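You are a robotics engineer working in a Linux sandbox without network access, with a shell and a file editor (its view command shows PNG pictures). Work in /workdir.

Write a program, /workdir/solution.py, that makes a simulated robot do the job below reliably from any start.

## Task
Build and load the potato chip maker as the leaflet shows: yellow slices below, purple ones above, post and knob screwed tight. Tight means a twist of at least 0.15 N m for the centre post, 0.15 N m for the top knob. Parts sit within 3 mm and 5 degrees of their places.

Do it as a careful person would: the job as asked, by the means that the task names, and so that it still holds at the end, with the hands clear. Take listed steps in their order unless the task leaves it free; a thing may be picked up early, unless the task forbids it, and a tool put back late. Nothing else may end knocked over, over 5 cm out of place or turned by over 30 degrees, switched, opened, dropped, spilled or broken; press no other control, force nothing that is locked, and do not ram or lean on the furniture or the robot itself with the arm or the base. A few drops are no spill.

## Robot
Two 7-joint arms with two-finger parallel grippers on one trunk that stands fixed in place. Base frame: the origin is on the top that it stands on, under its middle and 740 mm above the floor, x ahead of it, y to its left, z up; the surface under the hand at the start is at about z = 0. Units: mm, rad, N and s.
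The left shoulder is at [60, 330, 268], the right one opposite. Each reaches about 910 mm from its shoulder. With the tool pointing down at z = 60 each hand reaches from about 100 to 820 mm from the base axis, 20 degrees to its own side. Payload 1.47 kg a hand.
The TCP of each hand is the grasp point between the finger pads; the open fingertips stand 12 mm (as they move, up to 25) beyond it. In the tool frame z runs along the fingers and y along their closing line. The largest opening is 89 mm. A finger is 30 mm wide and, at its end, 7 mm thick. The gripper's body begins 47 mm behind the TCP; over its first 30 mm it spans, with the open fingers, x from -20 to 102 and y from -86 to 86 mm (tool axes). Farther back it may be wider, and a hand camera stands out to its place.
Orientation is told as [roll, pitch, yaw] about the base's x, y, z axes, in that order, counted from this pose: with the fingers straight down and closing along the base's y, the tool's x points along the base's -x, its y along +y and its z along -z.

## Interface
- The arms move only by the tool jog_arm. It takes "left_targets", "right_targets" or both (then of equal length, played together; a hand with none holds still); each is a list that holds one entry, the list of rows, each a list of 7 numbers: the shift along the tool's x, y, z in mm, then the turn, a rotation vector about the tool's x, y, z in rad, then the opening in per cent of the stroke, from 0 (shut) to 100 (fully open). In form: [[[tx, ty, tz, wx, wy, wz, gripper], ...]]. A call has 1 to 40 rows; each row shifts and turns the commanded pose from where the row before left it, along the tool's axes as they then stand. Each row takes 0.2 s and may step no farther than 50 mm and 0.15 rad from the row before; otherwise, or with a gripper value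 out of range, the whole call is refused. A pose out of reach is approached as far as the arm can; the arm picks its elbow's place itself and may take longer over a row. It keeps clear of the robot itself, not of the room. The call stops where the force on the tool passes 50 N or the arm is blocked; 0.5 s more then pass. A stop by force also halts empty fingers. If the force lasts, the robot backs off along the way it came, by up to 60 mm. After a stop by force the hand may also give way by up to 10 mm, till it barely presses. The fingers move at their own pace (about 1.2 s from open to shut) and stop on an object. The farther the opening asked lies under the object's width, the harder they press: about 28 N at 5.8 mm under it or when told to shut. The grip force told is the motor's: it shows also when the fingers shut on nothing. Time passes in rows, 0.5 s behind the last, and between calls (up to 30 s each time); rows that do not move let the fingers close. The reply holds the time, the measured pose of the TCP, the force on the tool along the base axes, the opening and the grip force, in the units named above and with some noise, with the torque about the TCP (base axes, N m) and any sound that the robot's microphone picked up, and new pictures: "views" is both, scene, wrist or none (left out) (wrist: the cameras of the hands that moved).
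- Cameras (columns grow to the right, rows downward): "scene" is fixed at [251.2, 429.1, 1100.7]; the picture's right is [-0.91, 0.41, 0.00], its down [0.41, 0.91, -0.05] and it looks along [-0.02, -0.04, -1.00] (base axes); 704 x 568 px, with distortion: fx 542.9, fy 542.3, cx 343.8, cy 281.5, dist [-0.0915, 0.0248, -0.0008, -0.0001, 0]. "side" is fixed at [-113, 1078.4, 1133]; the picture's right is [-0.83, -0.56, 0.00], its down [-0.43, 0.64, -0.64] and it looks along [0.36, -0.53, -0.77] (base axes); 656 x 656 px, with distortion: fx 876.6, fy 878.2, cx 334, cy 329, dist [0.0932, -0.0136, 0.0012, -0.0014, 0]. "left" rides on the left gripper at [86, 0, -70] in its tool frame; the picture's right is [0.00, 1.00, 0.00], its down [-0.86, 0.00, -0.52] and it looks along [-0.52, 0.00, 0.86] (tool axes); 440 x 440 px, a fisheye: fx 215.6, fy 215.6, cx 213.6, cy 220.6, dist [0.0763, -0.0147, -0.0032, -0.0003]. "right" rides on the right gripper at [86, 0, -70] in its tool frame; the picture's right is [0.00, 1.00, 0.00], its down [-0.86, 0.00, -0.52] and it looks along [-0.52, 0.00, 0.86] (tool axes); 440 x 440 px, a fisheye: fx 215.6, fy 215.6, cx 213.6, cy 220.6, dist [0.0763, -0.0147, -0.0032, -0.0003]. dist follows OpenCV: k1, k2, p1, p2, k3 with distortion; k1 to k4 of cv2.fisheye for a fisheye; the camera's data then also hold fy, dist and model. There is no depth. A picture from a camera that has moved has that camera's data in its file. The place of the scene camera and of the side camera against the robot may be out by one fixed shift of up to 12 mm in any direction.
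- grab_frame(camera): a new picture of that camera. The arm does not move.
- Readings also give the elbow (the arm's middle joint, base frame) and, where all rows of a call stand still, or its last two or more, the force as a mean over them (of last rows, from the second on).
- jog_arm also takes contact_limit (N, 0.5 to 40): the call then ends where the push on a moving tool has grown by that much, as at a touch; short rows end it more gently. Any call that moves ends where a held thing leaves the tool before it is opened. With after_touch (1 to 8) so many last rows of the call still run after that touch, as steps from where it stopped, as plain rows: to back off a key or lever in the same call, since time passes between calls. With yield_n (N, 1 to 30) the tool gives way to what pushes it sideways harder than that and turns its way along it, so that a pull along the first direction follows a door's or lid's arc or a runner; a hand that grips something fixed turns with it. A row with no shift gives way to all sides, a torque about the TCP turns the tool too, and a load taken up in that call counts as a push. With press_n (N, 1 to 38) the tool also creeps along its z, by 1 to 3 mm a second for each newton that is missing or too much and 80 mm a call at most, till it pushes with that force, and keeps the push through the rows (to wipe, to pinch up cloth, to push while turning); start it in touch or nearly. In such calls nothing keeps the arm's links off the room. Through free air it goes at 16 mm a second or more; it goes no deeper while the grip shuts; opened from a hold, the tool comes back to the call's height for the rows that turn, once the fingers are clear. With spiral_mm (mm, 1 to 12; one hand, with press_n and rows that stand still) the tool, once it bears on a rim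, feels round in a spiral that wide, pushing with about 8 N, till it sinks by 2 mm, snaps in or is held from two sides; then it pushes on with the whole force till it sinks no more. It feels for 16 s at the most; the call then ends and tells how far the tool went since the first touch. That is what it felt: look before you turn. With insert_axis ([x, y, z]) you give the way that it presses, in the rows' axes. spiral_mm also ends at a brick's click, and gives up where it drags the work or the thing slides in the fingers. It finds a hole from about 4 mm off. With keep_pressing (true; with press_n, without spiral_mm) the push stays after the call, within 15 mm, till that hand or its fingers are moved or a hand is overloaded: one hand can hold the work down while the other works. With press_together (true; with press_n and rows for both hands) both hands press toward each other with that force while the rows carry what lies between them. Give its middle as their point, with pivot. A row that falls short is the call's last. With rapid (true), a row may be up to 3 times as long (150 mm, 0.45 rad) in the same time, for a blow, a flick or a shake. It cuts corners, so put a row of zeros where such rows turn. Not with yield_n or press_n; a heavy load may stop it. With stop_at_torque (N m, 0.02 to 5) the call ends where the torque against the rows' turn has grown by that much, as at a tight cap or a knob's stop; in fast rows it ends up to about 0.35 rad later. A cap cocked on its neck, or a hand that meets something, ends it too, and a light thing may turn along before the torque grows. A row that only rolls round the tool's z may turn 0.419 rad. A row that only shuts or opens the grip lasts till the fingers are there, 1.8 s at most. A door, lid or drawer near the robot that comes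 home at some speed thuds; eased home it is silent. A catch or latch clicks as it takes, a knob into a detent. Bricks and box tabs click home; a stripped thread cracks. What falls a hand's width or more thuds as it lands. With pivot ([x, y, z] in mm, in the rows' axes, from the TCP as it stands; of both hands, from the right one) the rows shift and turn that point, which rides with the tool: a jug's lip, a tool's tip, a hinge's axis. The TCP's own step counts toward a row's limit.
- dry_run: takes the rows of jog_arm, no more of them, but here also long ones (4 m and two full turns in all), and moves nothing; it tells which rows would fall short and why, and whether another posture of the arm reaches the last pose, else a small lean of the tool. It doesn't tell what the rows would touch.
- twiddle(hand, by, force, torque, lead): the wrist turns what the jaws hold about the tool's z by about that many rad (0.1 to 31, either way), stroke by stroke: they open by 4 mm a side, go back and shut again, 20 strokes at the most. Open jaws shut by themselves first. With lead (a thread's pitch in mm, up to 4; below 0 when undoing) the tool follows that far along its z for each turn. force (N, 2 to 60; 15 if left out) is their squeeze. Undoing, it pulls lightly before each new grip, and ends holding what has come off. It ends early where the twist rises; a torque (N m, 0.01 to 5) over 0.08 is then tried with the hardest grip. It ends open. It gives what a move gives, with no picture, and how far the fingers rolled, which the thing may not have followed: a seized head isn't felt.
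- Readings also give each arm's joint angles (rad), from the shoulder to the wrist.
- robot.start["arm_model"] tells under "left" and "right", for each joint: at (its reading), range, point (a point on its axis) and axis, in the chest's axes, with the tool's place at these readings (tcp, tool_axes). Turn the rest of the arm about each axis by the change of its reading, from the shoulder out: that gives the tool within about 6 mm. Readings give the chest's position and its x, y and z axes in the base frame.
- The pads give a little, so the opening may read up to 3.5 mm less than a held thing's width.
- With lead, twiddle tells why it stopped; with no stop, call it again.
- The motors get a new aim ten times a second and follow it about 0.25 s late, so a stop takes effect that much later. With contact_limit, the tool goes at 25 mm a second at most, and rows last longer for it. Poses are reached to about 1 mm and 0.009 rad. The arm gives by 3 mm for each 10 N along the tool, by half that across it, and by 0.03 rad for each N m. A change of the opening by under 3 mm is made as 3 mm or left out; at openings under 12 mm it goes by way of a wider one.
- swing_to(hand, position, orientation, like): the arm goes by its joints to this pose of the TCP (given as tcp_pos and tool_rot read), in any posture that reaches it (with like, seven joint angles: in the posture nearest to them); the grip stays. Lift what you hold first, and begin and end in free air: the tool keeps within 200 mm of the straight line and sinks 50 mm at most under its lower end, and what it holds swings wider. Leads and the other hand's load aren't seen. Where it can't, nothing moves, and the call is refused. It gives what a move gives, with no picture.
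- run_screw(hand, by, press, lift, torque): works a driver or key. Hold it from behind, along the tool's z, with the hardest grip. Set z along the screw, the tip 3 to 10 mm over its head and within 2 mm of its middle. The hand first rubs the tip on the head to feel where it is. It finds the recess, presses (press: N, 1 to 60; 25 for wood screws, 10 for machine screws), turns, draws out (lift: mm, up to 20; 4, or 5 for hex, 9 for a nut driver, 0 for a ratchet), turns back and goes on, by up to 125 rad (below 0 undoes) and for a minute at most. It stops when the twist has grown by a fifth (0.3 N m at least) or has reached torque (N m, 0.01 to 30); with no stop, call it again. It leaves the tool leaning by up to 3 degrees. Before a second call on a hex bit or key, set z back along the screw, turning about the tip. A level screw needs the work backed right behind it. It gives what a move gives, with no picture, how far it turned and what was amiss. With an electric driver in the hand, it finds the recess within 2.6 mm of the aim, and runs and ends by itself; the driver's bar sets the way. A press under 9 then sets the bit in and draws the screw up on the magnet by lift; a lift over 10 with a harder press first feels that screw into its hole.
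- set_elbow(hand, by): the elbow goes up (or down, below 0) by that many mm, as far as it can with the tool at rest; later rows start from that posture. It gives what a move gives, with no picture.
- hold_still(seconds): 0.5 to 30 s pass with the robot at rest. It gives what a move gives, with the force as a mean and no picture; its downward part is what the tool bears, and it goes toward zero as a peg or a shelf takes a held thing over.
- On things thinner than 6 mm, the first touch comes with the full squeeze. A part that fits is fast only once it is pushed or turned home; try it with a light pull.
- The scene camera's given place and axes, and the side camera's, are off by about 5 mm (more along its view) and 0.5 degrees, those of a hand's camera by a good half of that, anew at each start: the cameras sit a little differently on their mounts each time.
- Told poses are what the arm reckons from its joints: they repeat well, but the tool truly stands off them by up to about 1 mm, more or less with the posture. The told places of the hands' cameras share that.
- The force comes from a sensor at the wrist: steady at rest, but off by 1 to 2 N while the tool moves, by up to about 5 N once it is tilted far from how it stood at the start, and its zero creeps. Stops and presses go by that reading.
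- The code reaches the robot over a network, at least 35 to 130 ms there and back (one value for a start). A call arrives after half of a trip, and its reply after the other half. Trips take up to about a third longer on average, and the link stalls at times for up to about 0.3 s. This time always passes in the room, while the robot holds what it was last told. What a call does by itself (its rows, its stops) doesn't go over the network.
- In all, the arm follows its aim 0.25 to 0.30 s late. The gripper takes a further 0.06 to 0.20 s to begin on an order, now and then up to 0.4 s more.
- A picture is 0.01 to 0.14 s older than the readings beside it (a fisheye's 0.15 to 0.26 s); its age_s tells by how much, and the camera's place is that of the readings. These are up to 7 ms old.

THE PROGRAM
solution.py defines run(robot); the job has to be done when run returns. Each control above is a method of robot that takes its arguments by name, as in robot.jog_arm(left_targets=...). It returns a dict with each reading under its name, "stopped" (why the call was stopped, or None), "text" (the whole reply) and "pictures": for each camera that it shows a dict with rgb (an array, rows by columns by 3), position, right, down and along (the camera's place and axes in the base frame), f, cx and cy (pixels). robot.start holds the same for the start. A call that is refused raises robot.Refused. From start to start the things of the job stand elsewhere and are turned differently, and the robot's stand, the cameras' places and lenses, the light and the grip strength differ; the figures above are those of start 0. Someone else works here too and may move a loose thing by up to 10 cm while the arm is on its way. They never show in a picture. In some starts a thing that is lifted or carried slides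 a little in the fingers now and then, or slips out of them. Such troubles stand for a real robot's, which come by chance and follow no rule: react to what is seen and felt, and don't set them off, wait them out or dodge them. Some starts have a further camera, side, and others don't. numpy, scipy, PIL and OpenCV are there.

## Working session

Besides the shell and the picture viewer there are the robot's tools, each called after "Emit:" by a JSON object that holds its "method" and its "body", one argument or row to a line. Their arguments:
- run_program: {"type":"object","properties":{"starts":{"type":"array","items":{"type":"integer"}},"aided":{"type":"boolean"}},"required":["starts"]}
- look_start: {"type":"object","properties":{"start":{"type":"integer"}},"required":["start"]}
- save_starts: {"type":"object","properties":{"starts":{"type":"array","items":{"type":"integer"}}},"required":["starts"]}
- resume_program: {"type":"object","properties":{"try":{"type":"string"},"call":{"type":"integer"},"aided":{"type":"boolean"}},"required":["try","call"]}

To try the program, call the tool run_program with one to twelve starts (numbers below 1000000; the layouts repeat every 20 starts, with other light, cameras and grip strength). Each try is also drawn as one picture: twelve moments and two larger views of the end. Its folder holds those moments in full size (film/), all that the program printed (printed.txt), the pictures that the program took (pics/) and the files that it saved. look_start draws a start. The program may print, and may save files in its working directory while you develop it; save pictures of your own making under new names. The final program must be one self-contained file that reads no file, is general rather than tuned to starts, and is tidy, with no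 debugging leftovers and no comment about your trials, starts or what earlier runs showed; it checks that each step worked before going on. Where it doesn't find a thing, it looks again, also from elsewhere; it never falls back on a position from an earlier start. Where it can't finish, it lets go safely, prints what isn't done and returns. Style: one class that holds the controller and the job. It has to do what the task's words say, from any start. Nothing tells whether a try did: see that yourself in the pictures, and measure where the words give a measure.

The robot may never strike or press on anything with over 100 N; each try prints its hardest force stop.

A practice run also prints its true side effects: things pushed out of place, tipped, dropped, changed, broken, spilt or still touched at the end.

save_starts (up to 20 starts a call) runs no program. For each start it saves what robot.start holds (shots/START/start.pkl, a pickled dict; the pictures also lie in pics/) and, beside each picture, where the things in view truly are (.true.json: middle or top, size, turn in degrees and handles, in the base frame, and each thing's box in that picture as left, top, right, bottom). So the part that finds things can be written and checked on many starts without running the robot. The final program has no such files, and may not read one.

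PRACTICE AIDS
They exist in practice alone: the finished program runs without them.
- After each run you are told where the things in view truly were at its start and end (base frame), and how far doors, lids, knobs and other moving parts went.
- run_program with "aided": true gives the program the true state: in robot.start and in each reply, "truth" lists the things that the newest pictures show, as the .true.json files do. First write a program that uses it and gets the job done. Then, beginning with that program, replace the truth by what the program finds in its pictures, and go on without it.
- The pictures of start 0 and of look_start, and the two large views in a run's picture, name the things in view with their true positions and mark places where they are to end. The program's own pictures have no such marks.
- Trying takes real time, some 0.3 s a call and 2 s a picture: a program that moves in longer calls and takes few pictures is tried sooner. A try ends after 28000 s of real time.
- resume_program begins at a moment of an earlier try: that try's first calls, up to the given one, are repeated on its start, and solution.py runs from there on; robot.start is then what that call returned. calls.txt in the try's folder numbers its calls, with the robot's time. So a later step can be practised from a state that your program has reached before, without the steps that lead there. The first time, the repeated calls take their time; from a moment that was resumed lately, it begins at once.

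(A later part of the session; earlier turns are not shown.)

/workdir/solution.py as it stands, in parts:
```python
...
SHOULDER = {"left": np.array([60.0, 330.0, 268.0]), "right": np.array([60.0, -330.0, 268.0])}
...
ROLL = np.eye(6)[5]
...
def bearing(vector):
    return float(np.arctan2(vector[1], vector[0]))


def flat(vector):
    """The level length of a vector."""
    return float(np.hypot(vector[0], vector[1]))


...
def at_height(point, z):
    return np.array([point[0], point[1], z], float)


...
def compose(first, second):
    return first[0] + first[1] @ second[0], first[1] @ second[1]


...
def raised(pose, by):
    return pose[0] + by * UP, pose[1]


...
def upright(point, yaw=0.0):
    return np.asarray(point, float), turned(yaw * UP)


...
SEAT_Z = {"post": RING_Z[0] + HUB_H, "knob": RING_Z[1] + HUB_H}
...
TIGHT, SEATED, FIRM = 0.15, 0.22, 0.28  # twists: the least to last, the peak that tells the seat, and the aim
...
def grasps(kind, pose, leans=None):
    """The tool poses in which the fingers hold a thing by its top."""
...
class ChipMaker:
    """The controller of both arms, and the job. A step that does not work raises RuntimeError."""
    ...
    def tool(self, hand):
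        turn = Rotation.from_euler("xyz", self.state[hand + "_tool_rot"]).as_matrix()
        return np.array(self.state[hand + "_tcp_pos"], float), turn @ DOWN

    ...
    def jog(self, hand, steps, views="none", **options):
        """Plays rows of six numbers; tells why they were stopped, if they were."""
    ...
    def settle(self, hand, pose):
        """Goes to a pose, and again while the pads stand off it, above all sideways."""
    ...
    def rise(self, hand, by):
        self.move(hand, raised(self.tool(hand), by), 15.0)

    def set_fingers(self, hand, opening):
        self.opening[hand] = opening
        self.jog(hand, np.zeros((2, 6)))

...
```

```bash
cd /workdir && cp dev/final_v6.py solution.py; r=$(ls -d runs/*_start919 | tail -1); echo $r; grep -n "n=" $r/log.txt | cut -d: -f2- | cut -c1-260 | sed 's/, /,/g' | head -90; ls $r | grep '^s'
```

```text
runs/101_start919
[310 483.1] n=13 roll=-0.00 open=44 w=43.6 tcp=[323.3,248.4,143.3] F=[-0.4,-0.5,-0.4] M=[0.06,-0.04,0.0] [8,8,8,8,8,7] [((324.0,249.0,21.0),(168.0,0))]
[311 484.1] n=1 roll=-0.00 open=44 w=43.6 tcp=[322.9,248.2,144.4] F=[-0.5,-0.4,-0.1] M=[0.04,-0.06,0.0] [8,8,8,8,8,7] [((324.0,249.0,21.0),(168.0,0))]
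[312 485.0] n=1 roll=0.00 open=44 w=43.6 tcp=[322.9,248.2,144.3] F=[-0.2,-0.6,-0.2] M=[0.06,-0.01,0.0] [8,8,8,8,8,7] [((324.0,249.0,21.0),(168.0,0))]
[313 488.0] n=11 roll=-1.57 open=44 w=43.6 tcp=[323.6,248.7,143.4] F=[-0.5,-0.3,-0.1] M=[0.04,-0.06,-0.01] [8,8,8,8,8,7] [((324.0,249.0,21.0),(168.0,0))]
[314 488.9] n=1 roll=0.00 open=44 w=43.6 tcp=[323.6,248.7,143.4] F=[-0.4,-0.4,0.0] M=[0.05,-0.05,-0.01] [8,8,8,8,8,7] [((324.0,249.0,21.0),(168.0,0))]
[315 489.8] n=1 roll=-0.00 open=44 w=43.6 tcp=[323.5,248.5,140.2] F=[-0.3,-0.5,-0.2] M=[0.05,-0.01,0.01] [8,8,8,8,8,7] [((324.0,249.0,21.0),(168.0,0))]
[316 491.4] n=2 roll=0.00 open=0 w=27.6 tcp=[323.4,248.6,140.3] F=[-0.9,-0.2,0.1] M=[0.03,0.03,0.02] [8,8,8,8,8,7,8] [((324.0,249.0,21.0),(168.0,0))]
[317 496.3] n=20 roll=3.14 open=0 w=27.6 tcp=[323.4,248.3,139.7] F=[-1.5,-0.9,3.9] M=[0.01,0.02,0.03] [8,8,8,8,8,7] [((324.0,249.0,21.0),(168.0,0))]
[318 498.1] n=2 roll=0.00 open=38 w=37.6 tcp=[323.3,248.6,139.4] F=[-0.4,-0.3,-0.2] M=[0.04,-0.05,0.0] [8,8,8,8,8,7] [((324.0,249.0,21.0),(168.0,0))]
[319 500.6] n=9 roll=-3.15 open=38 w=37.6 tcp=[323.7,248.9,146.8] F=[-0.2,-0.4,-0.1] M=[0.05,-0.01,0.0] [8,8,8,8,8,7] [((324.0,249.0,21.0),(168.0,0))]
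[320 501.5] n=1 roll=0.01 open=38 w=37.6 tcp=[322.6,248.4,139.1] F=[-0.5,-0.3,0.0] M=[0.02,-0.05,0.0] [8,8,8,8,8,7] [((324.0,249.0,21.0),(168.0,0))]
[321 502.4] n=1 roll=0.00 open=38 w=37.6 tcp=[324.2,248.4,140.4] F=[-0.4,-0.1,-0.3] M=[0.0,-0.04,-0.01] [8,8,8,8,8,7] [((324.0,249.0,21.0),(168.0,0))]
[322 503.4] n=1 roll=0.00 open=38 w=37.6 tcp=[322.7,248.8,140.2] F=[-0.3,-0.4,-0.4] M=[0.05,-0.03,0.0] [8,8,8,8,8,7] [((324.0,249.0,21.0),(168.0,0))]
[323 504.3] n=1 roll=0.00 open=38 w=37.6 tcp=[324.3,248.4,140.1] F=[-0.4,-0.2,-0.4] M=[0.02,-0.05,0.0] [8,8,8,8,8,7] [((324.0,249.0,21.0),(168.0,0))]
[324 505.9] n=2 roll=0.00 open=0 w=27.6 tcp=[323.7,248.4,140.0] F=[-2.8,0.1,0.2] M=[0.06,0.02,0.01] [8,8,8,8,8,7] [((324.0,249.0,21.0),(168.0,0))]
[325 510.6] n=20 roll=3.14 open=0 w=27.6 tcp=[323.4,248.5,139.4] F=[-1.7,0.1,3.1] M=[0.01,-0.01,0.02] [8,8,8,8,8,7] [((324.0,249.0,21.0),(168.0,0))]
[326 512.1] n=2 roll=0.00 open=38 w=37.6 tcp=[323.4,248.5,138.4] F=[-0.3,-0.2,-0.1] M=[0.02,-0.02,0.0] [8,8,8,8,8,7] [((324.0,249.0,21.0),(168.0,0))]
[327 514.6] n=9 roll=-3.15 open=38 w=37.6 tcp=[323.6,247.9,146.9] F=[-0.4,-0.3,-0.2] M=[0.01,-0.06,0.0] [8,8,8,8,8,7] [((324.0,249.0,21.0),(168.0,0))]
[328 515.5] n=1 roll=0.01 open=38 w=37.6 tcp=[323.5,249.2,138.9] F=[-0.3,-0.4,-0.1] M=[0.04,-0.03,-0.01] [8,8,8,8,8,7] [((324.0,249.0,21.0),(168.0,0))]
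[329 516.6] n=1 roll=-0.01 open=38 w=37.6 tcp=[324.0,248.4,140.1] F=[-0.3,-0.3,0.0] M=[0.02,-0.02,-0.01] [8,8,8,8,8,7] [((324.0,249.0,21.0),(168.0,0))]
[330 517.5] n=1 roll=0.00 open=38 w=37.6 tcp=[324.0,248.4,138.9] F=[-0.1,-0.5,-0.2] M=[0.06,-0.01,0.0] [8,8,8,8,8,7] [((324.0,249.0,21.0),(168.0,0))]
[331 518.4] n=1 roll=0.00 open=38 w=37.6 tcp=[322.5,248.5,139.9] F=[-0.3,-0.5,-0.2] M=[0.05,-0.03,0.0] [8,8,8,8,8,7] [((324.0,249.0,21.0),(168.0,0))]
[332 519.9] n=2 roll=0.00 open=0 w=27.6 tcp=[323.4,248.3,140.1] F=[0.2,-0.7,-0.1] M=[0.05,-0.03,0.02] [8,8,8,8,8,7] [((324.0,249.0,21.0),(168.0,0))]
[333 524.6] n=20 roll=3.14 open=0 w=27.6 tcp=[323.6,248.7,139.5] F=[-0.8,0.4,3.2] M=[0.05,0.04,0.01] [8,8,8,8,8,7] [((324.0,249.0,21.0),(168.0,0))]
[334 526.0] n=2 roll=0.00 open=38 w=37.6 tcp=[323.0,248.6,137.7] F=[-0.3,-0.2,-0.2] M=[0.0,-0.02,0.0] [8,8,8,8,8,7] [((324.0,249.0,21.0),(168.0,0))]
[335 528.5] n=9 roll=-3.14 open=38 w=37.6 tcp=[323.4,248.4,146.3] F=[-0.4,-0.4,-0.1] M=[0.03,-0.05,0.0] [8,8,8,8,8,7] [((324.0,249.0,21.0),(168.0,0))]
[336 529.4] n=1 roll=0.00 open=38 w=37.6 tcp=[322.8,248.6,138.6] F=[-0.2,-0.2,-0.1] M=[0.0,-0.03,0.01] [8,8,8,8,8,7] [((324.0,249.0,21.0),(168.0,0))]
[337 530.3] n=1 roll=-0.00 open=38 w=37.6 tcp=[324.2,248.2,138.7] F=[-0.4,-0.3,-0.4] M=[0.03,-0.06,0.01] [8,8,8,8,8,7] [((324.0,249.0,21.0),(168.0,0))]
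[338 531.3] n=1 roll=-0.00 open=38 w=37.6 tcp=[322.8,248.7,138.7] F=[-0.4,-0.2,0.0] M=[0.01,-0.05,0.0] [8,8,8,8,8,7] [((324.0,249.0,21.0),(168.0,0))]
[339 532.2] n=1 roll=0.01 open=38 w=37.6 tcp=[324.3,248.2,138.8] F=[-0.3,-0.3,0.1] M=[0.01,-0.03,0.0] [8,8,8,8,8,7] [((324.0,249.0,21.0),(168.0,0))]
[340 533.7] n=2 roll=0.00 open=0 w=27.6 tcp=[323.5,248.4,138.2] F=[-2.8,0.4,0.4] M=[0.05,0.04,0.0] [8,8,8,8,8,7] [((324.0,249.0,21.0),(168.0,0))]
[341 538.5] n=20 roll=3.14 open=0 w=27.6 tcp=[323.5,248.6,137.8] F=[-1.7,0.0,3.1] M=[0.02,-0.01,0.03] [8,8,8,8,8,7] [((324.0,249.0,21.0),(168.0,0))]
[342 540.1] n=2 roll=0.00 open=38 w=37.6 tcp=[323.4,248.6,136.5] F=[-0.4,0.0,0.0] M=[-0.02,-0.05,0.0] [8,8,8,8,8,7] [((324.0,249.0,21.0),(168.0,0))]
[343 542.6] n=9 roll=-3.14 open=38 w=37.6 tcp=[324.4,248.3,145.5] F=[-0.3,-0.2,-0.2] M=[0.03,-0.03,0.0] [8,8,8,8,8,7] [((324.0,249.0,21.0),(168.0,0))]
[344 543.5] n=1 roll=0.00 open=38 w=37.6 tcp=[323.3,248.6,137.8] F=[-0.2,-0.1,-0.2] M=[0.0,-0.02,0.0] [8,8,8,8,8,7] [((324.0,249.0,21.0),(168.0,0))]
[345 545.2] n=2 roll=0.00 open=0 w=27.6 tcp=[323.5,248.6,137.7] F=[1.5,-0.9,-0.2] M=[0.04,-0.05,0.01] [8,8,8,8,8,7] [((324.0,249.0,21.0),(168.0,0))]
[346 550.0] n=20 roll=3.14 open=0 w=27.6 tcp=[323.6,248.6,137.0] F=[-0.9,0.0,3.1] M=[0.06,-0.02,0.03] [8,8,8,8,8,7] [((324.0,249.0,21.0),(168.0,0))]
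[347 551.5] n=2 roll=0.00 open=38 w=37.6 tcp=[323.1,248.5,136.1] F=[-0.4,-0.3,0.2] M=[0.03,-0.04,0.0] [8,8,8,8,8,7] [((324.0,249.0,21.0),(168.0,0))]
[348 554.0] n=9 roll=-3.15 open=38 w=37.6 tcp=[322.8,248.7,144.8] F=[-0.2,-0.3,0.0] M=[0.02,-0.02,0.0] [8,8,8,8,8,7] [((324.0,249.0,21.0),(168.0,0))]
[349 555.0] n=1 roll=0.00 open=38 w=37.6 tcp=[323.1,248.5,137.4] F=[-0.4,0.0,0.0] M=[-0.01,-0.04,-0.01] [8,8,8,8,8,7] [((324.0,249.0,21.0),(168.0,0))]
[350 555.9] n=1 roll=0.00 open=38 w=37.6 tcp=[324.3,248.5,137.4] F=[-0.3,-0.4,-0.2] M=[0.04,-0.04,-0.01] [8,8,8,8,8,7] [((324.0,249.0,21.0),(168.0,0))]
[351 556.8] n=1 roll=0.00 open=38 w=37.6 tcp=[323.4,248.9,137.2] F=[-0.3,-0.3,-0.1] M=[0.04,-0.04,-0.01] [8,8,8,8,8,7] [((324.0,249.0,21.0),(168.0,0))]
[352 558.4] n=2 roll=0.00 open=0 w=27.6 tcp=[323.7,248.7,137.3] F=[1.0,-0.8,-0.4] M=[0.03,-0.03,0.0] [8,8,8,8,8,7] [((324.0,249.0,21.0),(168.0,0))]
[353 563.1] n=20 roll=3.14 open=0 w=27.6 tcp=[323.6,248.4,136.7] F=[-0.2,-0.5,0.2] M=[0.03,-0.05,0.01] [8,8,8,8,8,7] [((324.0,249.0,21.0),(168.0,0))]
[354 564.6] n=2 roll=0.00 open=38 w=37.6 tcp=[323.6,248.4,136.7] F=[-0.3,-0.5,-0.1] M=[0.05,-0.04,0.01] [8,8,8,8,8,7] [((324.0,249.0,21.0),(168.0,0))]
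[355 567.2] n=9 roll=-3.14 open=38 w=37.6 tcp=[323.5,248.6,144.5] F=[-0.2,-0.4,-0.3] M=[0.07,0.0,-0.01] [8,8,8,8,8,7] [((324.0,249.0,21.0),(168.0,0))]
[356 568.1] n=1 roll=0.00 open=38 w=37.6 tcp=[323.6,248.7,137.0] F=[-0.4,-0.2,-0.2] M=[0.02,-0.05,0.0] [8,8,8,8,8,7] [((324.0,249.0,21.0),(168.0,0))]
[357 569.6] n=2 roll=0.00 open=0 w=27.6 tcp=[323.5,248.8,137.1] F=[-0.9,-0.1,-0.1] M=[0.01,-0.05,0.01] [8,8,8,8,8,7] [((324.0,249.0,21.0),(168.0,0))]
[358 574.4] n=20 roll=3.14 open=0 w=27.6 tcp=[323.5,248.5,136.3] F=[-2.8,-1.9,1.3] M=[-0.02,-0.02,0.02] [8,8,8,8,8,7] [((324.0,249.0,21.0),(168.0,0))]
[359 575.9] n=2 roll=0.00 open=38 w=37.6 tcp=[323.4,248.5,136.3] F=[-0.3,-0.3,-0.2] M=[0.02,-0.03,0.01] [8,8,8,8,8,7] [((324.0,249.0,21.0),(168.0,0))]
[360 578.4] n=9 roll=-3.14 open=38 w=37.6 tcp=[323.7,248.7,144.2] F=[0.1,-0.6,-0.1] M=[0.07,0.02,0.0] [8,8,8,8,8,7] [((324.0,249.0,21.0),(168.0,0))]
[361 579.3] n=1 roll=-0.00 open=38 w=37.6 tcp=[323.1,248.6,136.2] F=[-0.2,-0.4,-0.4] M=[0.03,-0.01,0.01] [8,8,8,8,8,7] [((324.0,249.0,21.0),(168.0,0))]
[362 580.3] n=1 roll=-0.01 open=38 w=37.6 tcp=[324.1,249.0,136.1] F=[-0.3,-0.5,0.1] M=[0.05,-0.03,0.0] [8,8,8,8,8,7] [((324.0,249.0,21.0),(168.0,0))]
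[363 581.2] n=1 roll=0.01 open=38 w=37.6 tcp=[323.0,248.4,136.1] F=[-0.3,-0.3,-0.2] M=[0.04,-0.02,0.0] [8,8,8,8,8,7] [((324.0,249.0,21.0),(168.0,0))]
[364 582.1] n=1 roll=-0.00 open=38 w=37.6 tcp=[323.9,249.2,135.9] F=[-0.4,-0.3,0.1] M=[0.03,-0.05,0.0] [8,8,8,8,8,7] [((324.0,249.0,21.0),(168.0,0))]
[365 583.6] n=2 roll=0.00 open=0 w=27.6 tcp=[323.7,249.2,135.9] F=[-1.5,0.1,0.0] M=[0.01,-0.05,0.01] [8,8,8,8,8,7] [((324.0,249.0,21.0),(168.0,0))]
[366 588.6] n=20 roll=3.14 open=0 w=27.6 tcp=[323.3,248.1,135.3] F=[-4.6,-2.4,4.0] M=[-0.01,-0.07,0.01] [8,8,8,8,8,7] [((324.0,249.0,21.0),(168.0,0))]
[367 590.3] n=2 roll=0.00 open=38 w=37.6 tcp=[323.2,248.1,135.3] F=[-0.2,-0.2,-0.2] M=[0.0,-0.02,-0.01] [8,8,8,8,8,7] [((324.0,249.0,21.0),(168.0,0))]
[368 592.8] n=9 roll=-3.15 open=38 w=37.6 tcp=[324.0,248.9,141.6] F=[-0.2,-0.1,-0.1] M=[-0.01,-0.03,0.0] [8,8,8,8,8,7] [((324.0,249.0,21.0),(168.0,0))]
[369 593.8] n=1 roll=0.01 open=38 w=37.6 tcp=[323.3,248.2,136.0] F=[-0.2,-0.1,-0.3] M=[0.0,-0.01,0.0] [8,8,8,8,8,7] [((324.0,249.0,21.0),(168.0,0))]
[370 594.7] n=1 roll=-0.00 open=38 w=37.6 tcp=[323.9,248.9,135.8] F=[-0.3,-0.3,-0.3] M=[0.02,-0.04,0.0] [8,8,8,8,8,7] [((324.0,249.0,21.0),(168.0,0))]
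[371 595.6] n=1 roll=-0.00 open=38 w=37.6 tcp=[323.2,248.2,135.7] F=[0.0,-0.3,-0.2] M=[0.04,0.02,0.01] [8,8,8,8,8,7] [((324.0,249.0,21.0),(168.0,0))]
[372 596.5] n=1 roll=-0.00 open=38 w=37.6 tcp=[323.5,249.8,135.9] F=[-0.3,-0.2,-0.2] M=[0.01,-0.02,0.0] [8,8,8,8,8,7] [((324.0,249.0,21.0),(168.0,0))]
[373 598.1] n=2 roll=0.00 open=0 w=27.6 tcp=[323.6,249.0,135.7] F=[0.7,-0.2,2.0] M=[0.0,-0.02,0.01] [8,8,8,8,8,7] [((324.0,249.0,21.0),(168.0,0))]
[374 602.8] n=20 roll=3.14 open=0 w=27.6 tcp=[323.3,248.7,135.2] F=[1.0,-3.4,1.9] M=[0.04,-0.01,0.01] [8,8,8,8,8,7] [((324.0,249.0,21.0),(168.0,0))]
[375 604.6] n=2 roll=0.00 open=38 w=37.6 tcp=[323.2,248.5,135.2] F=[-0.3,-0.3,-0.2] M=[0.02,-0.04,-0.01] [8,8,8,8,8,7] [((324.0,249.0,21.0),(168.0,0))]
[376 607.1] n=9 roll=-3.14 open=38 w=37.6 tcp=[323.4,248.8,142.5] F=[-0.6,-0.4,0.3] M=[0.04,-0.07,0.01] [8,8,8,8,8,7] [((324.0,249.0,21.0),(168.0,0))]
[377 608.0] n=1 roll=0.01 open=38 w=37.6 tcp=[323.4,249.1,134.5] F=[-0.2,-0.3,0.1] M=[0.03,-0.02,0.0] [8,8,8,8,8,7] [((324.0,249.0,21.0),(168.0,0))]
[378 609.5] n=2 roll=0.00 open=0 w=27.6 tcp=[323.8,249.0,134.6] F=[2.5,-1.2,0.0] M=[0.05,0.01,0.02] [8,8,8,8,8,7] [((324.0,249.0,21.0),(168.0,0))]
[379 614.3] n=20 roll=3.14 open=0 w=27.6 tcp=[323.1,248.3,134.1] F=[0.3,-3.2,1.6] M=[-0.17,-0.2,0.02] [8,8,8,8,8,7] [((324.0,249.0,21.0),(168.0,0))]
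[380 615.8] n=2 roll=0.00 open=38 w=37.6 tcp=[323.0,249.0,133.2] F=[-0.2,-0.5,-0.4] M=[0.05,-0.01,0.0] [8,8,8,8,8,7] [((324.0,249.0,21.0),(168.0,0))]
[381 618.3] n=9 roll=-3.15 open=38 w=37.6 tcp=[323.4,248.8,140.9] F=[-0.4,-0.4,-0.5] M=[0.03,-0.04,0.0] [8,8,8,8,8,7] [((324.0,249.0,21.0),(168.0,0))]
[382 619.2] n=1 roll=0.00 open=38 w=37.6 tcp=[323.7,248.9,134.3] F=[-0.3,-0.4,0.0] M=[0.02,-0.04,0.01] [8,8,8,8,8,7] [((324.0,249.0,21.0),(168.0,0))]
[383 621.0] n=2 roll=0.00 open=0 w=27.6 tcp=[323.6,248.9,134.3] F=[-0.1,-0.2,0.1] M=[0.02,-0.04,0.02] [8,8,8,8,8,7] [((324.0,249.0,21.0),(168.0,0))]
[384 625.7] n=20 roll=3.14 open=0 w=27.6 tcp=[323.4,248.3,133.9] F=[-0.7,-3.2,4.5] M=[0.08,0.07,0.02] [8,8,8,8,8,7] [((324.0,249.0,21.0),(168.0,0))]
[385 627.7] n=2 roll=0.00 open=38 w=37.6 tcp=[323.4,248.3,133.9] F=[-0.5,-0.4,-0.1] M=[0.03,-0.06,0.0] [8,8,8,8,8,7] [((324.0,249.0,21.0),(168.0,0))]
[386 630.2] n=9 roll=-3.14 open=38 w=37.6 tcp=[323.4,248.9,140.5] F=[-0.4,-0.4,-0.2] M=[0.05,-0.05,-0.02] [8,8,8,8,8,7] [((324.0,249.0,21.0),(168.0,0))]
[387 631.1] n=1 roll=0.00 open=38 w=37.6 tcp=[323.7,248.9,133.6] F=[-0.3,-0.3,-0.1] M=[0.02,-0.03,0.0] [8,8,8,8,8,7] [((324.0,249.0,21.0),(168.0,0))]
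[388 632.9] n=2 roll=0.00 open=0 w=27.6 tcp=[323.6,248.8,133.6] F=[-0.1,-0.4,0.1] M=[0.02,-0.04,-0.01] [8,8,8,8,8,7] [((324.0,249.0,21.0),(168.0,0))]
[389 641.6] n=40 roll=1.98 open=0 w=27.6 tcp=[323.8,248.5,133.1] F=[-5.5,1.7,10.3] M=[0.05,0.04,0.02] [8,8,8,8,8,7] [((324.0,249.0,21.0),(168.0,0))]
[390 643.5] n=2 roll=0.00 open=38 w=37.6 tcp=[323.7,248.5,133.1] F=[-0.3,-0.4,-0.2] M=[0.04,-0.03,-0.01] [8,8,8,8,8,7] [((324.0,249.0,21.0),(168.0,0))]
[391 646.0] n=9 roll=-1.98 open=38 w=37.6 tcp=[322.9,249.1,137.6] F=[-0.2,-0.4,-0.4] M=[0.04,-0.01,0.0] [8,8,8,8,8,7] [((324.0,249.0,21.0),(168.0,0))]
[392 647.0] n=1 roll=-0.01 open=38 w=37.6 tcp=[323.9,248.1,133.4] F=[-0.5,-0.6,-0.3] M=[0.06,-0.05,0.01] [8,8,8,8,8,7] [((324.0,249.0,21.0),(168.0,0))]
[393 647.9] n=1 roll=0.00 open=38 w=37.6 tcp=[323.4,249.0,133.4] F=[-0.3,-0.7,-0.3] M=[0.09,-0.03,0.0] [8,8,8,8,8,7] [((324.0,249.0,21.0),(168.0,0))]
[394 648.8] n=1 roll=-0.01 open=38 w=37.6 tcp=[324.0,248.3,133.5] F=[-0.3,-0.7,-0.2] M=[0.07,-0.03,-0.01] [8,8,8,8,8,7] [((324.0,249.0,21.0),(168.0,0))]
[395 649.8] n=1 roll=0.00 open=38 w=37.6 tcp=[323.3,249.1,133.6] F=[-0.3,-0.6,-0.2] M=[0.06,-0.04,0.0] [8,8,8,8,8,7] [((324.0,249.0,21.0),(168.0,0))]
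[396 651.5] n=2 roll=0.00 open=0 w=27.6 tcp=[323.4,249.0,133.5] F=[0.6,-1.5,-0.2] M=[0.01,-0.06,-0.01] [8,8,8,8,8,7] [((324.0,249.0,21.0),(168.0,0))]
[397 657.7] n=40 roll=1.98 open=0 w=27.6 tcp=[323.6,248.9,133.3] F=[-1.6,0.3,1.5] M=[-0.02,-0.16,-0.11] [8,8,8,8,8,7,8] [((324.0,249.0,21.0),(168.0,0))]
[398 659.1] n=2 roll=0.00 open=38 w=37.2 tcp=[323.5,248.9,133.3] F=[-0.4,-0.5,-0.5] M=[0.05,-0.05,-0.02] [8,8,8,8,8,7] [((324.0,249.0,21.0),(168.0,0))]
[399 661.6] n=9 roll=-1.14 open=38 w=37.2 tcp=[323.4,248.6,141.4] F=[-0.6,-0.3,-0.1] M=[0.03,-0.06,0.0] [8,8,8,8,8,7] [((324.0,249.0,21.0),(168.0,0))]
s000.pkl
s001.pkl
s002.pkl
s036.pkl
s055.pkl
s071.pkl
s090.pkl
s109.pkl
s130.pkl
s150.pkl
s156.pkl
s243.pkl
s247.pkl
s278.pkl
s410.pkl
s414.pkl
solution.py
```

```bash
cd /workdir && cat > dev/x_tip.py <<'EOF'


def run(robot):
    np.set_printoptions(suppress=True, precision=1, linewidth=250)
    job = ChipMaker(robot); hand = "left"
    job.opening[hand] = 37.6
    last = [None]
    def report(tag):
        seen = {}
        for camera in ('side', 'right'):
            for t in robot.grab_frame(camera=camera)['truth']: seen[t['name'][:6], tuple(t['centre'])] = t['yaw'], t['tilt']
        d = job.state
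        print(tag, np.array(d[hand + "_tcp_pos"]), np.array(d[hand + "_contact_force"]), d[hand + "_moment"], [v[1] for k, v in seen.items() if k[0] == 'yellow'], [(k[1][:2], v) for k, v in seen.items() if k[0] == 'drip d'])
    home = raised(job.tool(hand), -3)
    job.settle(hand, home)
    job.set_fingers(hand, 0.0); report('centre closed')
    home = job.tool(hand)
    job.set_fingers(hand, 37.6); report('centre opened')
    for off in (0.7, -0.7, 1.1, -1.1, 1.5, -1.5, 2.0, -2.0, 2.5, -2.5):
        job.settle(hand, compose(home, upright([0, off, 0]))); here = job.tool(hand)[0]
        job.set_fingers(hand, 0.0); report(f'{off} (from {here}) closed')
        job.set_fingers(hand, 37.6); report('      opened')
    job.rise(hand, 50)
EOF
cat dev/final_v6.py dev/x_tip.py > solution.py
```

```text
(no output)
```

Emit:
{"method": "resume_program", "body": {
  "try": "095_start919",
  "call": 322,
  "aided": true
}}

```text
start 919: the program ran to its end; ended at 557 s after 101 calls; force stops 0; side effects: none; picture: runs/102_start919/film.png
truly, at the start (base frame, mm): drip dish middle [324.0, 249.0, 21.0], turned 168.0 degrees; slotted ring middle [233.0, -208.0, 13.0], turned -94.0 degrees; yellow potato slice middle [232.0, 548.0, 28.0], turned -84.0 degrees; yellow potato slice middle [275.0, 553.0, 28.0], turned -84.0 degrees; yellow potato slice middle [319.0, 557.0, 28.0], turned -84.0 degrees; yellow potato slice middle [363.0, 562.0, 28.0], turned -84.0 degrees; yellow potato slice middle [407.0, 566.0, 28.0], turned -84.0 degrees; yellow potato slice middle [450.0, 571.0, 28.0], turned -84.0 degrees; slotted ring middle [390.0, -129.0, 13.0], turned -94.0 degrees; purple potato slice middle [223.0, 628.0, 28.0], turned -84.0 degrees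; purple potato slice middle [267.0, 632.0, 28.0], turned -84.0 degrees; purple potato slice middle [311.0, 637.0, 28.0], turned -84.0 degrees; purple potato slice middle [355.0, 641.0, 28.0], turned -84.0 degrees; purple potato slice middle [399.0, 646.0, 28.0], turned -84.0 degrees; purple potato slice middle [442.0, 650.0, 28.0], turned -84.0 degrees; centre post middle [395.0, -260.0, 49.0], turned 86.0 degrees
truly, at the end (base frame, mm): drip dish middle [322.0, 251.0, 21.0], turned 169.0 degrees; slotted ring middle [322.0, 250.0, 95.0], turned -38.0 degrees; yellow potato slice middle [359.0, 215.0, 35.0], turned 136.0 degrees; yellow potato slice middle [311.0, 200.0, 35.0], turned 76.0 degrees; yellow potato slice middle [333.0, 300.0, 35.0], turned -105.0 degrees; yellow potato slice middle [276.0, 237.0, 35.0], turned -164.0 degrees; yellow potato slice middle [288.0, 284.0, 35.0], turned 136.0 degrees; slotted ring middle [322.0, 250.0, 19.0], turned -44.0 degrees; purple potato slice middle [223.0, 628.0, 28.0], turned -84.0 degrees; purple potato slice middle [267.0, 632.0, 28.0], turned -84.0 degrees; purple potato slice middle [311.0, 637.0, 28.0], turned -84.0 degrees; purple potato slice middle [355.0, 641.0, 28.0], turned -84.0 degrees; purple potato slice middle [398.0, 646.0, 28.0], turned -84.0 degrees; purple potato slice middle [442.0, 650.0, 28.0], turned -84.0 degrees; top knob middle [322.0, 251.0, 124.0], turned -98.0 degrees; chip maker leaflet middle [586.0, 234.0, 133.0], turned -91.0 degrees
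 0.01] [8, 8, 8, 7, 8] [((323.0, 250.0), (168.0, 0))]
      opened [322.9 249.6 137. ] [-0.4 -0.3  0. ] [0.04, -0.05, -0.01] [8, 8, 8, 7, 8] [((323.0, 250.0), (168.0, 0))]
-0.7 (from [322.2 250.5 137.9]) closed [322.7 250.3 138. ] [ 2.2 -1.1 -0.3] [0.02, -0.05, 0.01] [8, 8, 8, 7, 8] [((323.0, 250.0), (168.0, 0))]
      opened [322.7 250.3 138. ] [-0.3 -0.2 -0.4] [0.02, -0.05, -0.01] [8, 8, 8, 7, 8] [((323.0, 250.0), (168.0, 0))]
1.1 (from [323.3 249.4 136.7]) closed [322.6 249.6 136.8] [-2.9  0.3  0.2] [0.02, 0.02, 0.02] [8, 8, 8, 7, 8] [((323.0, 250.0), (168.0, 0))]
      opened [323.3 248.9 137.3] [-0.4 -0.2 -0.3] [0.02, -0.05, -0.01] [8, 8, 8, 7, 8] [((323.0, 250.0), (168.0, 0))]
-1.1 (from [321.9 250.6 137.3]) closed [322.6 250.4 137.4] [ 2.2 -0.9 -0.3] [0.01, -0.02, 0.0] [8, 8, 8, 7, 8] [((323.0, 250.0), (168.0, 0))]
      opened [321.3 250.7 137.5] [-0.3  0.   0. ] [-0.02, -0.03, -0.02] [8, 8, 8, 7, 8] [((323.0, 250.0), (168.0, 0))]
1.5 (from [323.5 249.4 138. ]) closed [322.5 249.6 137.7] [-3.2  0.4  0.4] [0.02, 0.01, 0.02] [8, 8, 8, 7, 8] [((323.0, 250.0), (168.0, 0))]
      opened [323.6 250.1 138. ] [ 0.  -0.4 -0.1] [0.03, 0.0, -0.01] [8, 8, 8, 7, 8] [((323.0, 250.0), (168.0, 0))]
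-1.5 (from [321.1 249.9 137.1]) closed [322.1 249.4 137.3] [ 2.7 -1.2 -0.2] [0.02, -0.01, 0.02] [7, 8, 8, 7, 7] [((323.0, 250.0), (168.0, 0))]
      opened [320.9 249.6 137.2] [-0.4 -0.1 -0.1] [0.0, -0.04, 0.0] [8, 8, 8, 7, 8] [((323.0, 250.0), (168.0, 0))]
2.0 (from [324.8 249.3 136.9]) closed [323.4 249.6 136.2] [-4.8  0.9  1.4] [0.04, 0.08, 0.01] [8, 7, 8, 8, 8] [((323.0, 250.0), (168.0, 0))]
      opened [322.8 249.7 136. ] [-0.3 -0.2 -0.4] [0.0, -0.02, 0.0] [8, 8, 8, 7, 8] [((323.0, 250.0), (168.0, 0))]
-2.0 (from [320.2 250.7 137.2]) closed [321.6 250.4 138.1] [ 2.9 -1.2  0. ] [0.03, -0.06, 0.0] [7, 8, 7, 7, 7] [((322.0, 250.0), (168.0, 0))]
      opened [320.2 250.7 137. ] [-0.1  0.   0. ] [-0.01, 0.0, 0.0] [8, 8, 8, 7, 8] [((323.0, 250.0), (168.0, 0))]
2.5 (from [325.  249.  137.9]) closed [322.7 249.7 136.8] [-4.1  1.   0.8] [0.02, 0.02, 0.01] [8, 8, 8, 7, 8] [((323.0, 250.0), (168.0, 0))]
      opened [322.6 249.7 136.7] [-0.4 -0.2 -0.1] [0.01, -0.04, -0.01] [8, 8, 8, 7, 8] [((323.0, 250.0), (168.0, 0))]
-2.5 (from [319.6 250.1 137.7]) closed [321.  249.6 138.7] [ 3.2 -1.5 -0.1] [0.01, -0.06, 0.01] [7, 8, 7, 7, 7] [((322.0, 250.0), (168.0, 1))]
      opened [319.5 250.6 137.7] [-0.5 -0.2  0. ] [0.02, -0.05, 0.0] [8, 8, 10, 7, 8] [((322.0, 251.0), (169.0, 0))]
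```

```bash
cd /workdir && cp dev/final_v6.py solution.py; cat $(ls -d runs/*_start919 | tail -1)/printed.txt
```

```text
centre closed [322.4 249.8 137.5] [ 2.9  1.1 -0.1] [0.08, -0.1, 0.03] [8, 8, 8, 7, 8] [((323.0, 250.0), (168.0, 0))]
centre opened [321.6 249.4 137.4] [ 0.  -0.2 -0.2] [0.01, 0.0, 0.01] [8, 8, 8, 7, 8] [((323.0, 250.0), (168.0, 0))]
0.7 (from [322.7 249.7 137.3]) closed [322.7 249.7 137.4] [-0.6 -0.2  0.2] [0.04, 0.01, 0.01] [8, 8, 8, 7, 8] [((323.0, 250.0), (168.0, 0))]
      opened [322.9 249.6 137. ] [-0.4 -0.3  0. ] [0.04, -0.05, -0.01] [8, 8, 8, 7, 8] [((323.0, 250.0), (168.0, 0))]
-0.7 (from [322.2 250.5 137.9]) closed [322.7 250.3 138. ] [ 2.2 -1.1 -0.3] [0.02, -0.05, 0.01] [8, 8, 8, 7, 8] [((323.0, 250.0), (168.0, 0))]
      opened [322.7 250.3 138. ] [-0.3 -0.2 -0.4] [0.02, -0.05, -0.01] [8, 8, 8, 7, 8] [((323.0, 250.0), (168.0, 0))]
1.1 (from [323.3 249.4 136.7]) closed [322.6 249.6 136.8] [-2.9  0.3  0.2] [0.02, 0.02, 0.02] [8, 8, 8, 7, 8] [((323.0, 250.0), (168.0, 0))]
      opened [323.3 248.9 137.3] [-0.4 -0.2 -0.3] [0.02, -0.05, -0.01] [8, 8, 8, 7, 8] [((323.0, 250.0), (168.0, 0))]
-1.1 (from [321.9 250.6 137.3]) closed [322.6 250.4 137.4] [ 2.2 -0.9 -0.3] [0.01, -0.02, 0.0] [8, 8, 8, 7, 8] [((323.0, 250.0), (168.0, 0))]
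      opened [321.3 250.7 137.5] [-0.3  0.   0. ] [-0.02, -0.03, -0.02] [8, 8, 8, 7, 8] [((323.0, 250.0), (168.0, 0))]
1.5 (from [323.5 249.4 138. ]) closed [322.5 249.6 137.7] [-3.2  0.4  0.4] [0.02, 0.01, 0.02] [8, 8, 8, 7, 8] [((323.0, 250.0), (168.0, 0))]
      opened [323.6 250.1 138. ] [ 0.  -0.4 -0.1] [0.03, 0.0, -0.01] [8, 8, 8, 7, 8] [((323.0, 250.0), (168.0, 0))]
-1.5 (from [321.1 249.9 137.1]) closed [322.1 249.4 137.3] [ 2.7 -1.2 -0.2] [0.02, -0.01, 0.02] [7, 8, 8, 7, 7] [((323.0, 250.0), (168.0, 0))]
      opened [320.9 249.6 137.2] [-0.4 -0.1 -0.1] [0.0, -0.04, 0.0] [8, 8, 8, 7, 8] [((323.0, 250.0), (168.0, 0))]
2.0 (from [324.8 249.3 136.9]) closed [323.4 249.6 136.2] [-4.8  0.9  1.4] [0.04, 0.08, 0.01] [8, 7, 8, 8, 8] [((323.0, 250.0), (168.0, 0))]
      opened [322.8 249.7 136. ] [-0.3 -0.2 -0.4] [0.0, -0.02, 0.0] [8, 8, 8, 7, 8] [((323.0, 250.0), (168.0, 0))]
-2.0 (from [320.2 250.7 137.2]) closed [321.6 250.4 138.1] [ 2.9 -1.2  0. ] [0.03, -0.06, 0.0] [7, 8, 7, 7, 7] [((322.0, 250.0), (168.0, 0))]
      opened [320.2 250.7 137. ] [-0.1  0.   0. ] [-0.01, 0.0, 0.0] [8, 8, 8, 7, 8] [((323.0, 250.0), (168.0, 0))]
2.5 (from [325.  249.  137.9]) closed [322.7 249.7 136.8] [-4.1  1.   0.8] [0.02, 0.02, 0.01] [8, 8, 8, 7, 8] [((323.0, 250.0), (168.0, 0))]
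      opened [322.6 249.7 136.7] [-0.4 -0.2 -0.1] [0.01, -0.04, -0.01] [8, 8, 8, 7, 8] [((323.0, 250.0), (168.0, 0))]
-2.5 (from [319.6 250.1 137.7]) closed [321.  249.6 138.7] [ 3.2 -1.5 -0.1] [0.01, -0.06, 0.01] [7, 8, 7, 7, 7] [((322.0, 250.0), (168.0, 1))]
      opened [319.5 250.6 137.7] [-0.5 -0.2  0. ] [0.02, -0.05, 0.0] [8, 8, 10, 7, 8] [((322.0, 251.0), (169.0, 0))]
```

```bash
cd /workdir && cat > dev/x_tip2.py <<'EOF'


def run(robot):
    np.set_printoptions(suppress=True, precision=1, linewidth=250)
    job = ChipMaker(robot); hand = "left"
    job.opening[hand] = 37.6
    force = lambda: np.array(job.state[hand + "_contact_force"])
    def report(tag, look=True):
        seen = {}
        for camera in ('side', 'right') * look:
            for t in robot.grab_frame(camera=camera)['truth']: seen[t['name'][:6], tuple(t['centre'])] = t['yaw'], t['tilt']
        d = job.state
        print(tag, np.array(d[hand + "_tcp_pos"]), force(), d[hand + "_moment"], [v[1] for k, v in seen.items() if k[0] == 'yellow'], [(k[1][:2], v) for k, v in seen.items() if k[0] == 'drip d'])
    yaw = bearing(np.array([323.0, 250, 0]) - SHOULDER[hand]) - np.pi / 2
    middle, gap = np.array([322.8, 249.8, 0]), 7.5
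    for n, off in enumerate([(1.2, 0), (-1.2, 0), (1.2, 1), (-1.2, -1), (1.6, 0), (-1.6, 0), (1.6, -1), (-1.6, 1), (2, 0), (-2, 0)]):
        pose = grasps("knob", upright(at_height(middle, SEAT_Z["knob"] + gap), yaw))[0]
        job.settle(hand, compose(pose, upright([*off, 0]))); zero = force()
        job.set_fingers(hand, 0.0)
        job.jog(hand, np.outer([np.pi / 20] * 20, ROLL), press_n=3, stop_at_torque=SEATED, **({"yield_n": 1.5} if MODE == "D" else {})); report(f'{off} rolled')
        if MODE == "B":
            for _ in range(4):
                push = at_height(force() - zero, 0)
                if flat(push) < 1.8: break
                job.jog(hand, [[*0.17 * push @ job.tool(hand)[1], 0, 0, 0]]); report('      eased', False)
        if MODE == "C":
            job.jog(hand, np.zeros((5, 6)), yield_n=1); report('      eased', False)
        gap -= 0.625
        job.set_fingers(hand, 37.6); report('      opened')
        job.jog(hand, [[0, 0, -8, 0, 0, 0]] + [ROLL * -np.pi / 8] * 8)
    job.rise(hand, 50)
EOF
(cat dev/final_v6.py dev/x_tip2.py; echo 'MODE="A"') > solution.py
```

```text
(no output)
```

Emit:
{"method": "resume_program", "body": {
  "try": "095_start919",
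  "call": 322,
  "aided": true
}}

```text
start 919: the program ran to its end; ended at 616 s after 101 calls; force stops 0; side effects: none; picture: runs/103_start919/film.png
truly, at the start (base frame, mm): drip dish middle [324.0, 249.0, 21.0], turned 168.0 degrees; slotted ring middle [233.0, -208.0, 13.0], turned -94.0 degrees; yellow potato slice middle [232.0, 548.0, 28.0], turned -84.0 degrees; yellow potato slice middle [275.0, 553.0, 28.0], turned -84.0 degrees; yellow potato slice middle [319.0, 557.0, 28.0], turned -84.0 degrees; yellow potato slice middle [363.0, 562.0, 28.0], turned -84.0 degrees; yellow potato slice middle [407.0, 566.0, 28.0], turned -84.0 degrees; yellow potato slice middle [450.0, 571.0, 28.0], turned -84.0 degrees; slotted ring middle [390.0, -129.0, 13.0], turned -94.0 degrees; purple potato slice middle [223.0, 628.0, 28.0], turned -84.0 degrees; purple potato slice middle [267.0, 632.0, 28.0], turned -84.0 degrees; purple potato slice middle [311.0, 637.0, 28.0], turned -84.0 degrees; purple potato slice middle [355.0, 641.0, 28.0], turned -84.0 degrees; purple potato slice middle [399.0, 646.0, 28.0], turned -84.0 degrees; purple potato slice middle [442.0, 650.0, 28.0], turned -84.0 degrees; centre post middle [395.0, -260.0, 49.0], turned 86.0 degrees
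truly, at the end (base frame, mm): drip dish middle [325.0, 239.0, 21.0], turned 164.0 degrees; slotted ring middle [324.0, 240.0, 95.0], turned -42.0 degrees; yellow potato slice middle [360.0, 202.0, 35.0], turned 130.0 degrees; yellow potato slice middle [306.0, 191.0, 35.0], turned 72.0 degrees; yellow potato slice middle [340.0, 287.0, 35.0], turned -110.0 degrees; yellow potato slice middle [278.0, 227.0, 35.0], turned -168.0 degrees; yellow potato slice middle [292.0, 274.0, 35.0], turned 132.0 degrees; slotted ring middle [325.0, 238.0, 19.0], turned -49.0 degrees; purple potato slice middle [223.0, 628.0, 28.0], turned -84.0 degrees; purple potato slice middle [267.0, 632.0, 28.0], turned -84.0 degrees; purple potato slice middle [311.0, 637.0, 28.0], turned -84.0 degrees; purple potato slice middle [355.0, 641.0, 28.0], turned -84.0 degrees; purple potato slice middle [398.0, 646.0, 28.0], turned -84.0 degrees; purple potato slice middle [442.0, 650.0, 28.0], turned -84.0 degrees; top knob middle [325.0, 239.0, 120.0], turned -74.0 degrees; chip maker leaflet middle [586.0, 234.0, 133.0], turned -91.0 degrees
(1.2, 0) rolled [321.7 249.8 139.8] [-5.  -2.2  4.1] [0.02, -0.09, 0.03] [8, 11, 8, 9, 8, 8] [((322.0, 251.0), (167.0, 0))]
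      opened [321.6 249.8 139.8] [-0.3 -0.4 -0.2] [0.04, -0.04, 0.0] [8, 11, 8, 9, 8, 8] [((322.0, 251.0), (167.0, 0))]
(-1.2, 0) rolled [322.5 249.2 139.2] [-2.   4.1  2.1] [0.13, -0.26, 0.02] [8, 11, 8, 11, 8] [((322.0, 247.0), (170.0, 0))]
      opened [322.4 249.3 139.1] [-0.2 -0.5 -0.1] [0.05, -0.01, 0.0] [8, 11, 8, 11, 8] [((322.0, 247.0), (170.0, 0))]
(1.2, 1) rolled [324.5 249.4 138.6] [-3.8 -3.7  5.5] [-0.16, 0.01, 0.03] [9, 8, 11, 8, 11, 8] [((326.0, 254.0), (175.0, 0))]
      opened [324.5 249.4 138.6] [-0.1 -0.2 -0.1] [0.02, -0.01, 0.0] [9, 8, 11, 8, 11, 8] [((326.0, 254.0), (175.0, 0))]
(-1.2, -1) rolled [324.  249.1 138.6] [4.3 1.9 1.7] [0.1, -0.1, 0.04] [12, 8, 11, 12, 11, 12] [((323.0, 244.0), (-180.0, 0))]
      opened [324.1 249.1 138.6] [ 0.  -0.2  0. ] [0.0, 0.01, 0.0] [12, 8, 11, 12, 11, 12, 8] [((323.0, 244.0), (-180.0, 0))]
(1.6, 0) rolled [321.6 252.7 137.8] [-5.8  3.   3.4] [0.08, 0.04, 0.06] [12, 12, 11, 12, 11, 12] [((323.0, 259.0), (178.0, 0))]
      opened [321.4 252.7 137.7] [-0.2 -0.3 -0.3] [0.02, -0.03, -0.01] [12, 12, 11, 12, 11, 12] [((323.0, 259.0), (178.0, 0))]
(-1.6, 0) rolled [325.8 246.9 135.8] [ 3.6 -3.9  3.4] [-0.09, 0.0, 0.07] [12, 12, 12, 11, 12] [((323.0, 237.0), (168.0, 0))]
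      opened [326.2 246.8 135.6] [-0.4 -0.2 -0.3] [0.01, -0.05, -0.01] [12, 11, 12, 11, 12] [((323.0, 237.0), (168.0, 0))]
(1.6, -1) rolled [319.5 253.  132.9] [1.1 1.9 1. ] [0.21, -0.42, 0.02] [12, 12, 11, 8, 11, 12, 8] [((319.0, 251.0), (-179.0, 0))]
      opened [318.2 252.6 131.5] [-0.1  0.  -0.3] [-0.03, 0.0, 0.0] [12, 12, 11, 8, 11, 12] [((319.0, 251.0), (-179.0, 0))]
(-1.6, 1) rolled [326.3 248.  135.2] [4.5 3.2 2.8] [-0.06, -0.08, 0.02] [11, 11, 12, 12, 11, 12] [((327.0, 246.0), (176.0, 1))]
      opened [327.3 248.2 134.4] [-0.3 -0.2 -0.4] [0.02, -0.02, -0.01] [12, 12, 11, 12, 11, 12] [((328.0, 246.0), (176.0, 0))]
(2, 0) rolled [321.1 251.6 136.3] [-6.1 -1.4  3.7] [0.02, -0.01, 0.05] [12, 11, 11, 12, 12] [((321.0, 256.0), (174.0, 1))]
      opened [319.9 251.7 135.7] [-0.2 -0.3 -0.1] [0.03, -0.02, 0.0] [12, 11, 12, 11, 12] [((321.0, 256.0), (174.0, 0))]
(-2, 0) rolled [324.9 246.4 134.3] [ 4.6 -0.2  1.8] [0.05, -0.07, 0.05] [11, 12, 12, 11, 12] [((324.0, 239.0), (163.0, 1))]
      opened [325.4 246.2 134.2] [-0.1 -0.2 -0.2] [0.01, 0.0, -0.01] [12, 11, 12, 11, 12] [((325.0, 238.0), (163.0, 0))]
```

```bash
cd /workdir && cat $(ls -d runs/*_start919 | tail -1)/printed.txt; (cat dev/final_v6.py dev/x_tip2.py; echo 'MODE="B"') > solution.py
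```

```text
(1.2, 0) rolled [321.7 249.8 139.8] [-5.  -2.2  4.1] [0.02, -0.09, 0.03] [8, 11, 8, 9, 8, 8] [((322.0, 251.0), (167.0, 0))]
      opened [321.6 249.8 139.8] [-0.3 -0.4 -0.2] [0.04, -0.04, 0.0] [8, 11, 8, 9, 8, 8] [((322.0, 251.0), (167.0, 0))]
(-1.2, 0) rolled [322.5 249.2 139.2] [-2.   4.1  2.1] [0.13, -0.26, 0.02] [8, 11, 8, 11, 8] [((322.0, 247.0), (170.0, 0))]
      opened [322.4 249.3 139.1] [-0.2 -0.5 -0.1] [0.05, -0.01, 0.0] [8, 11, 8, 11, 8] [((322.0, 247.0), (170.0, 0))]
(1.2, 1) rolled [324.5 249.4 138.6] [-3.8 -3.7  5.5] [-0.16, 0.01, 0.03] [9, 8, 11, 8, 11, 8] [((326.0, 254.0), (175.0, 0))]
      opened [324.5 249.4 138.6] [-0.1 -0.2 -0.1] [0.02, -0.01, 0.0] [9, 8, 11, 8, 11, 8] [((326.0, 254.0), (175.0, 0))]
(-1.2, -1) rolled [324.  249.1 138.6] [4.3 1.9 1.7] [0.1, -0.1, 0.04] [12, 8, 11, 12, 11, 12] [((323.0, 244.0), (-180.0, 0))]
      opened [324.1 249.1 138.6] [ 0.  -0.2  0. ] [0.0, 0.01, 0.0] [12, 8, 11, 12, 11, 12, 8] [((323.0, 244.0), (-180.0, 0))]
(1.6, 0) rolled [321.6 252.7 137.8] [-5.8  3.   3.4] [0.08, 0.04, 0.06] [12, 12, 11, 12, 11, 12] [((323.0, 259.0), (178.0, 0))]
      opened [321.4 252.7 137.7] [-0.2 -0.3 -0.3] [0.02, -0.03, -0.01] [12, 12, 11, 12, 11, 12] [((323.0, 259.0), (178.0, 0))]
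(-1.6, 0) rolled [325.8 246.9 135.8] [ 3.6 -3.9  3.4] [-0.09, 0.0, 0.07] [12, 12, 12, 11, 12] [((323.0, 237.0), (168.0, 0))]
      opened [326.2 246.8 135.6] [-0.4 -0.2 -0.3] [0.01, -0.05, -0.01] [12, 11, 12, 11, 12] [((323.0, 237.0), (168.0, 0))]
(1.6, -1) rolled [319.5 253.  132.9] [1.1 1.9 1. ] [0.21, -0.42, 0.02] [12, 12, 11, 8, 11, 12, 8] [((319.0, 251.0), (-179.0, 0))]
      opened [318.2 252.6 131.5] [-0.1  0.  -0.3] [-0.03, 0.0, 0.0] [12, 12, 11, 8, 11, 12] [((319.0, 251.0), (-179.0, 0))]
(-1.6, 1) rolled [326.3 248.  135.2] [4.5 3.2 2.8] [-0.06, -0.08, 0.02] [11, 11, 12, 12, 11, 12] [((327.0, 246.0), (176.0, 1))]
      opened [327.3 248.2 134.4] [-0.3 -0.2 -0.4] [0.02, -0.02, -0.01] [12, 12, 11, 12, 11, 12] [((328.0, 246.0), (176.0, 0))]
(2, 0) rolled [321.1 251.6 136.3] [-6.1 -1.4  3.7] [0.02, -0.01, 0.05] [12, 11, 11, 12, 12] [((321.0, 256.0), (174.0, 1))]
      opened [319.9 251.7 135.7] [-0.2 -0.3 -0.1] [0.03, -0.02, 0.0] [12, 11, 12, 11, 12] [((321.0, 256.0), (174.0, 0))]
(-2, 0) rolled [324.9 246.4 134.3] [ 4.6 -0.2  1.8] [0.05, -0.07, 0.05] [11, 12, 12, 11, 12] [((324.0, 239.0), (163.0, 1))]
      opened [325.4 246.2 134.2] [-0.1 -0.2 -0.2] [0.01, 0.0, -0.01] [12, 11, 12, 11, 12] [((325.0, 238.0), (163.0, 0))]
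```

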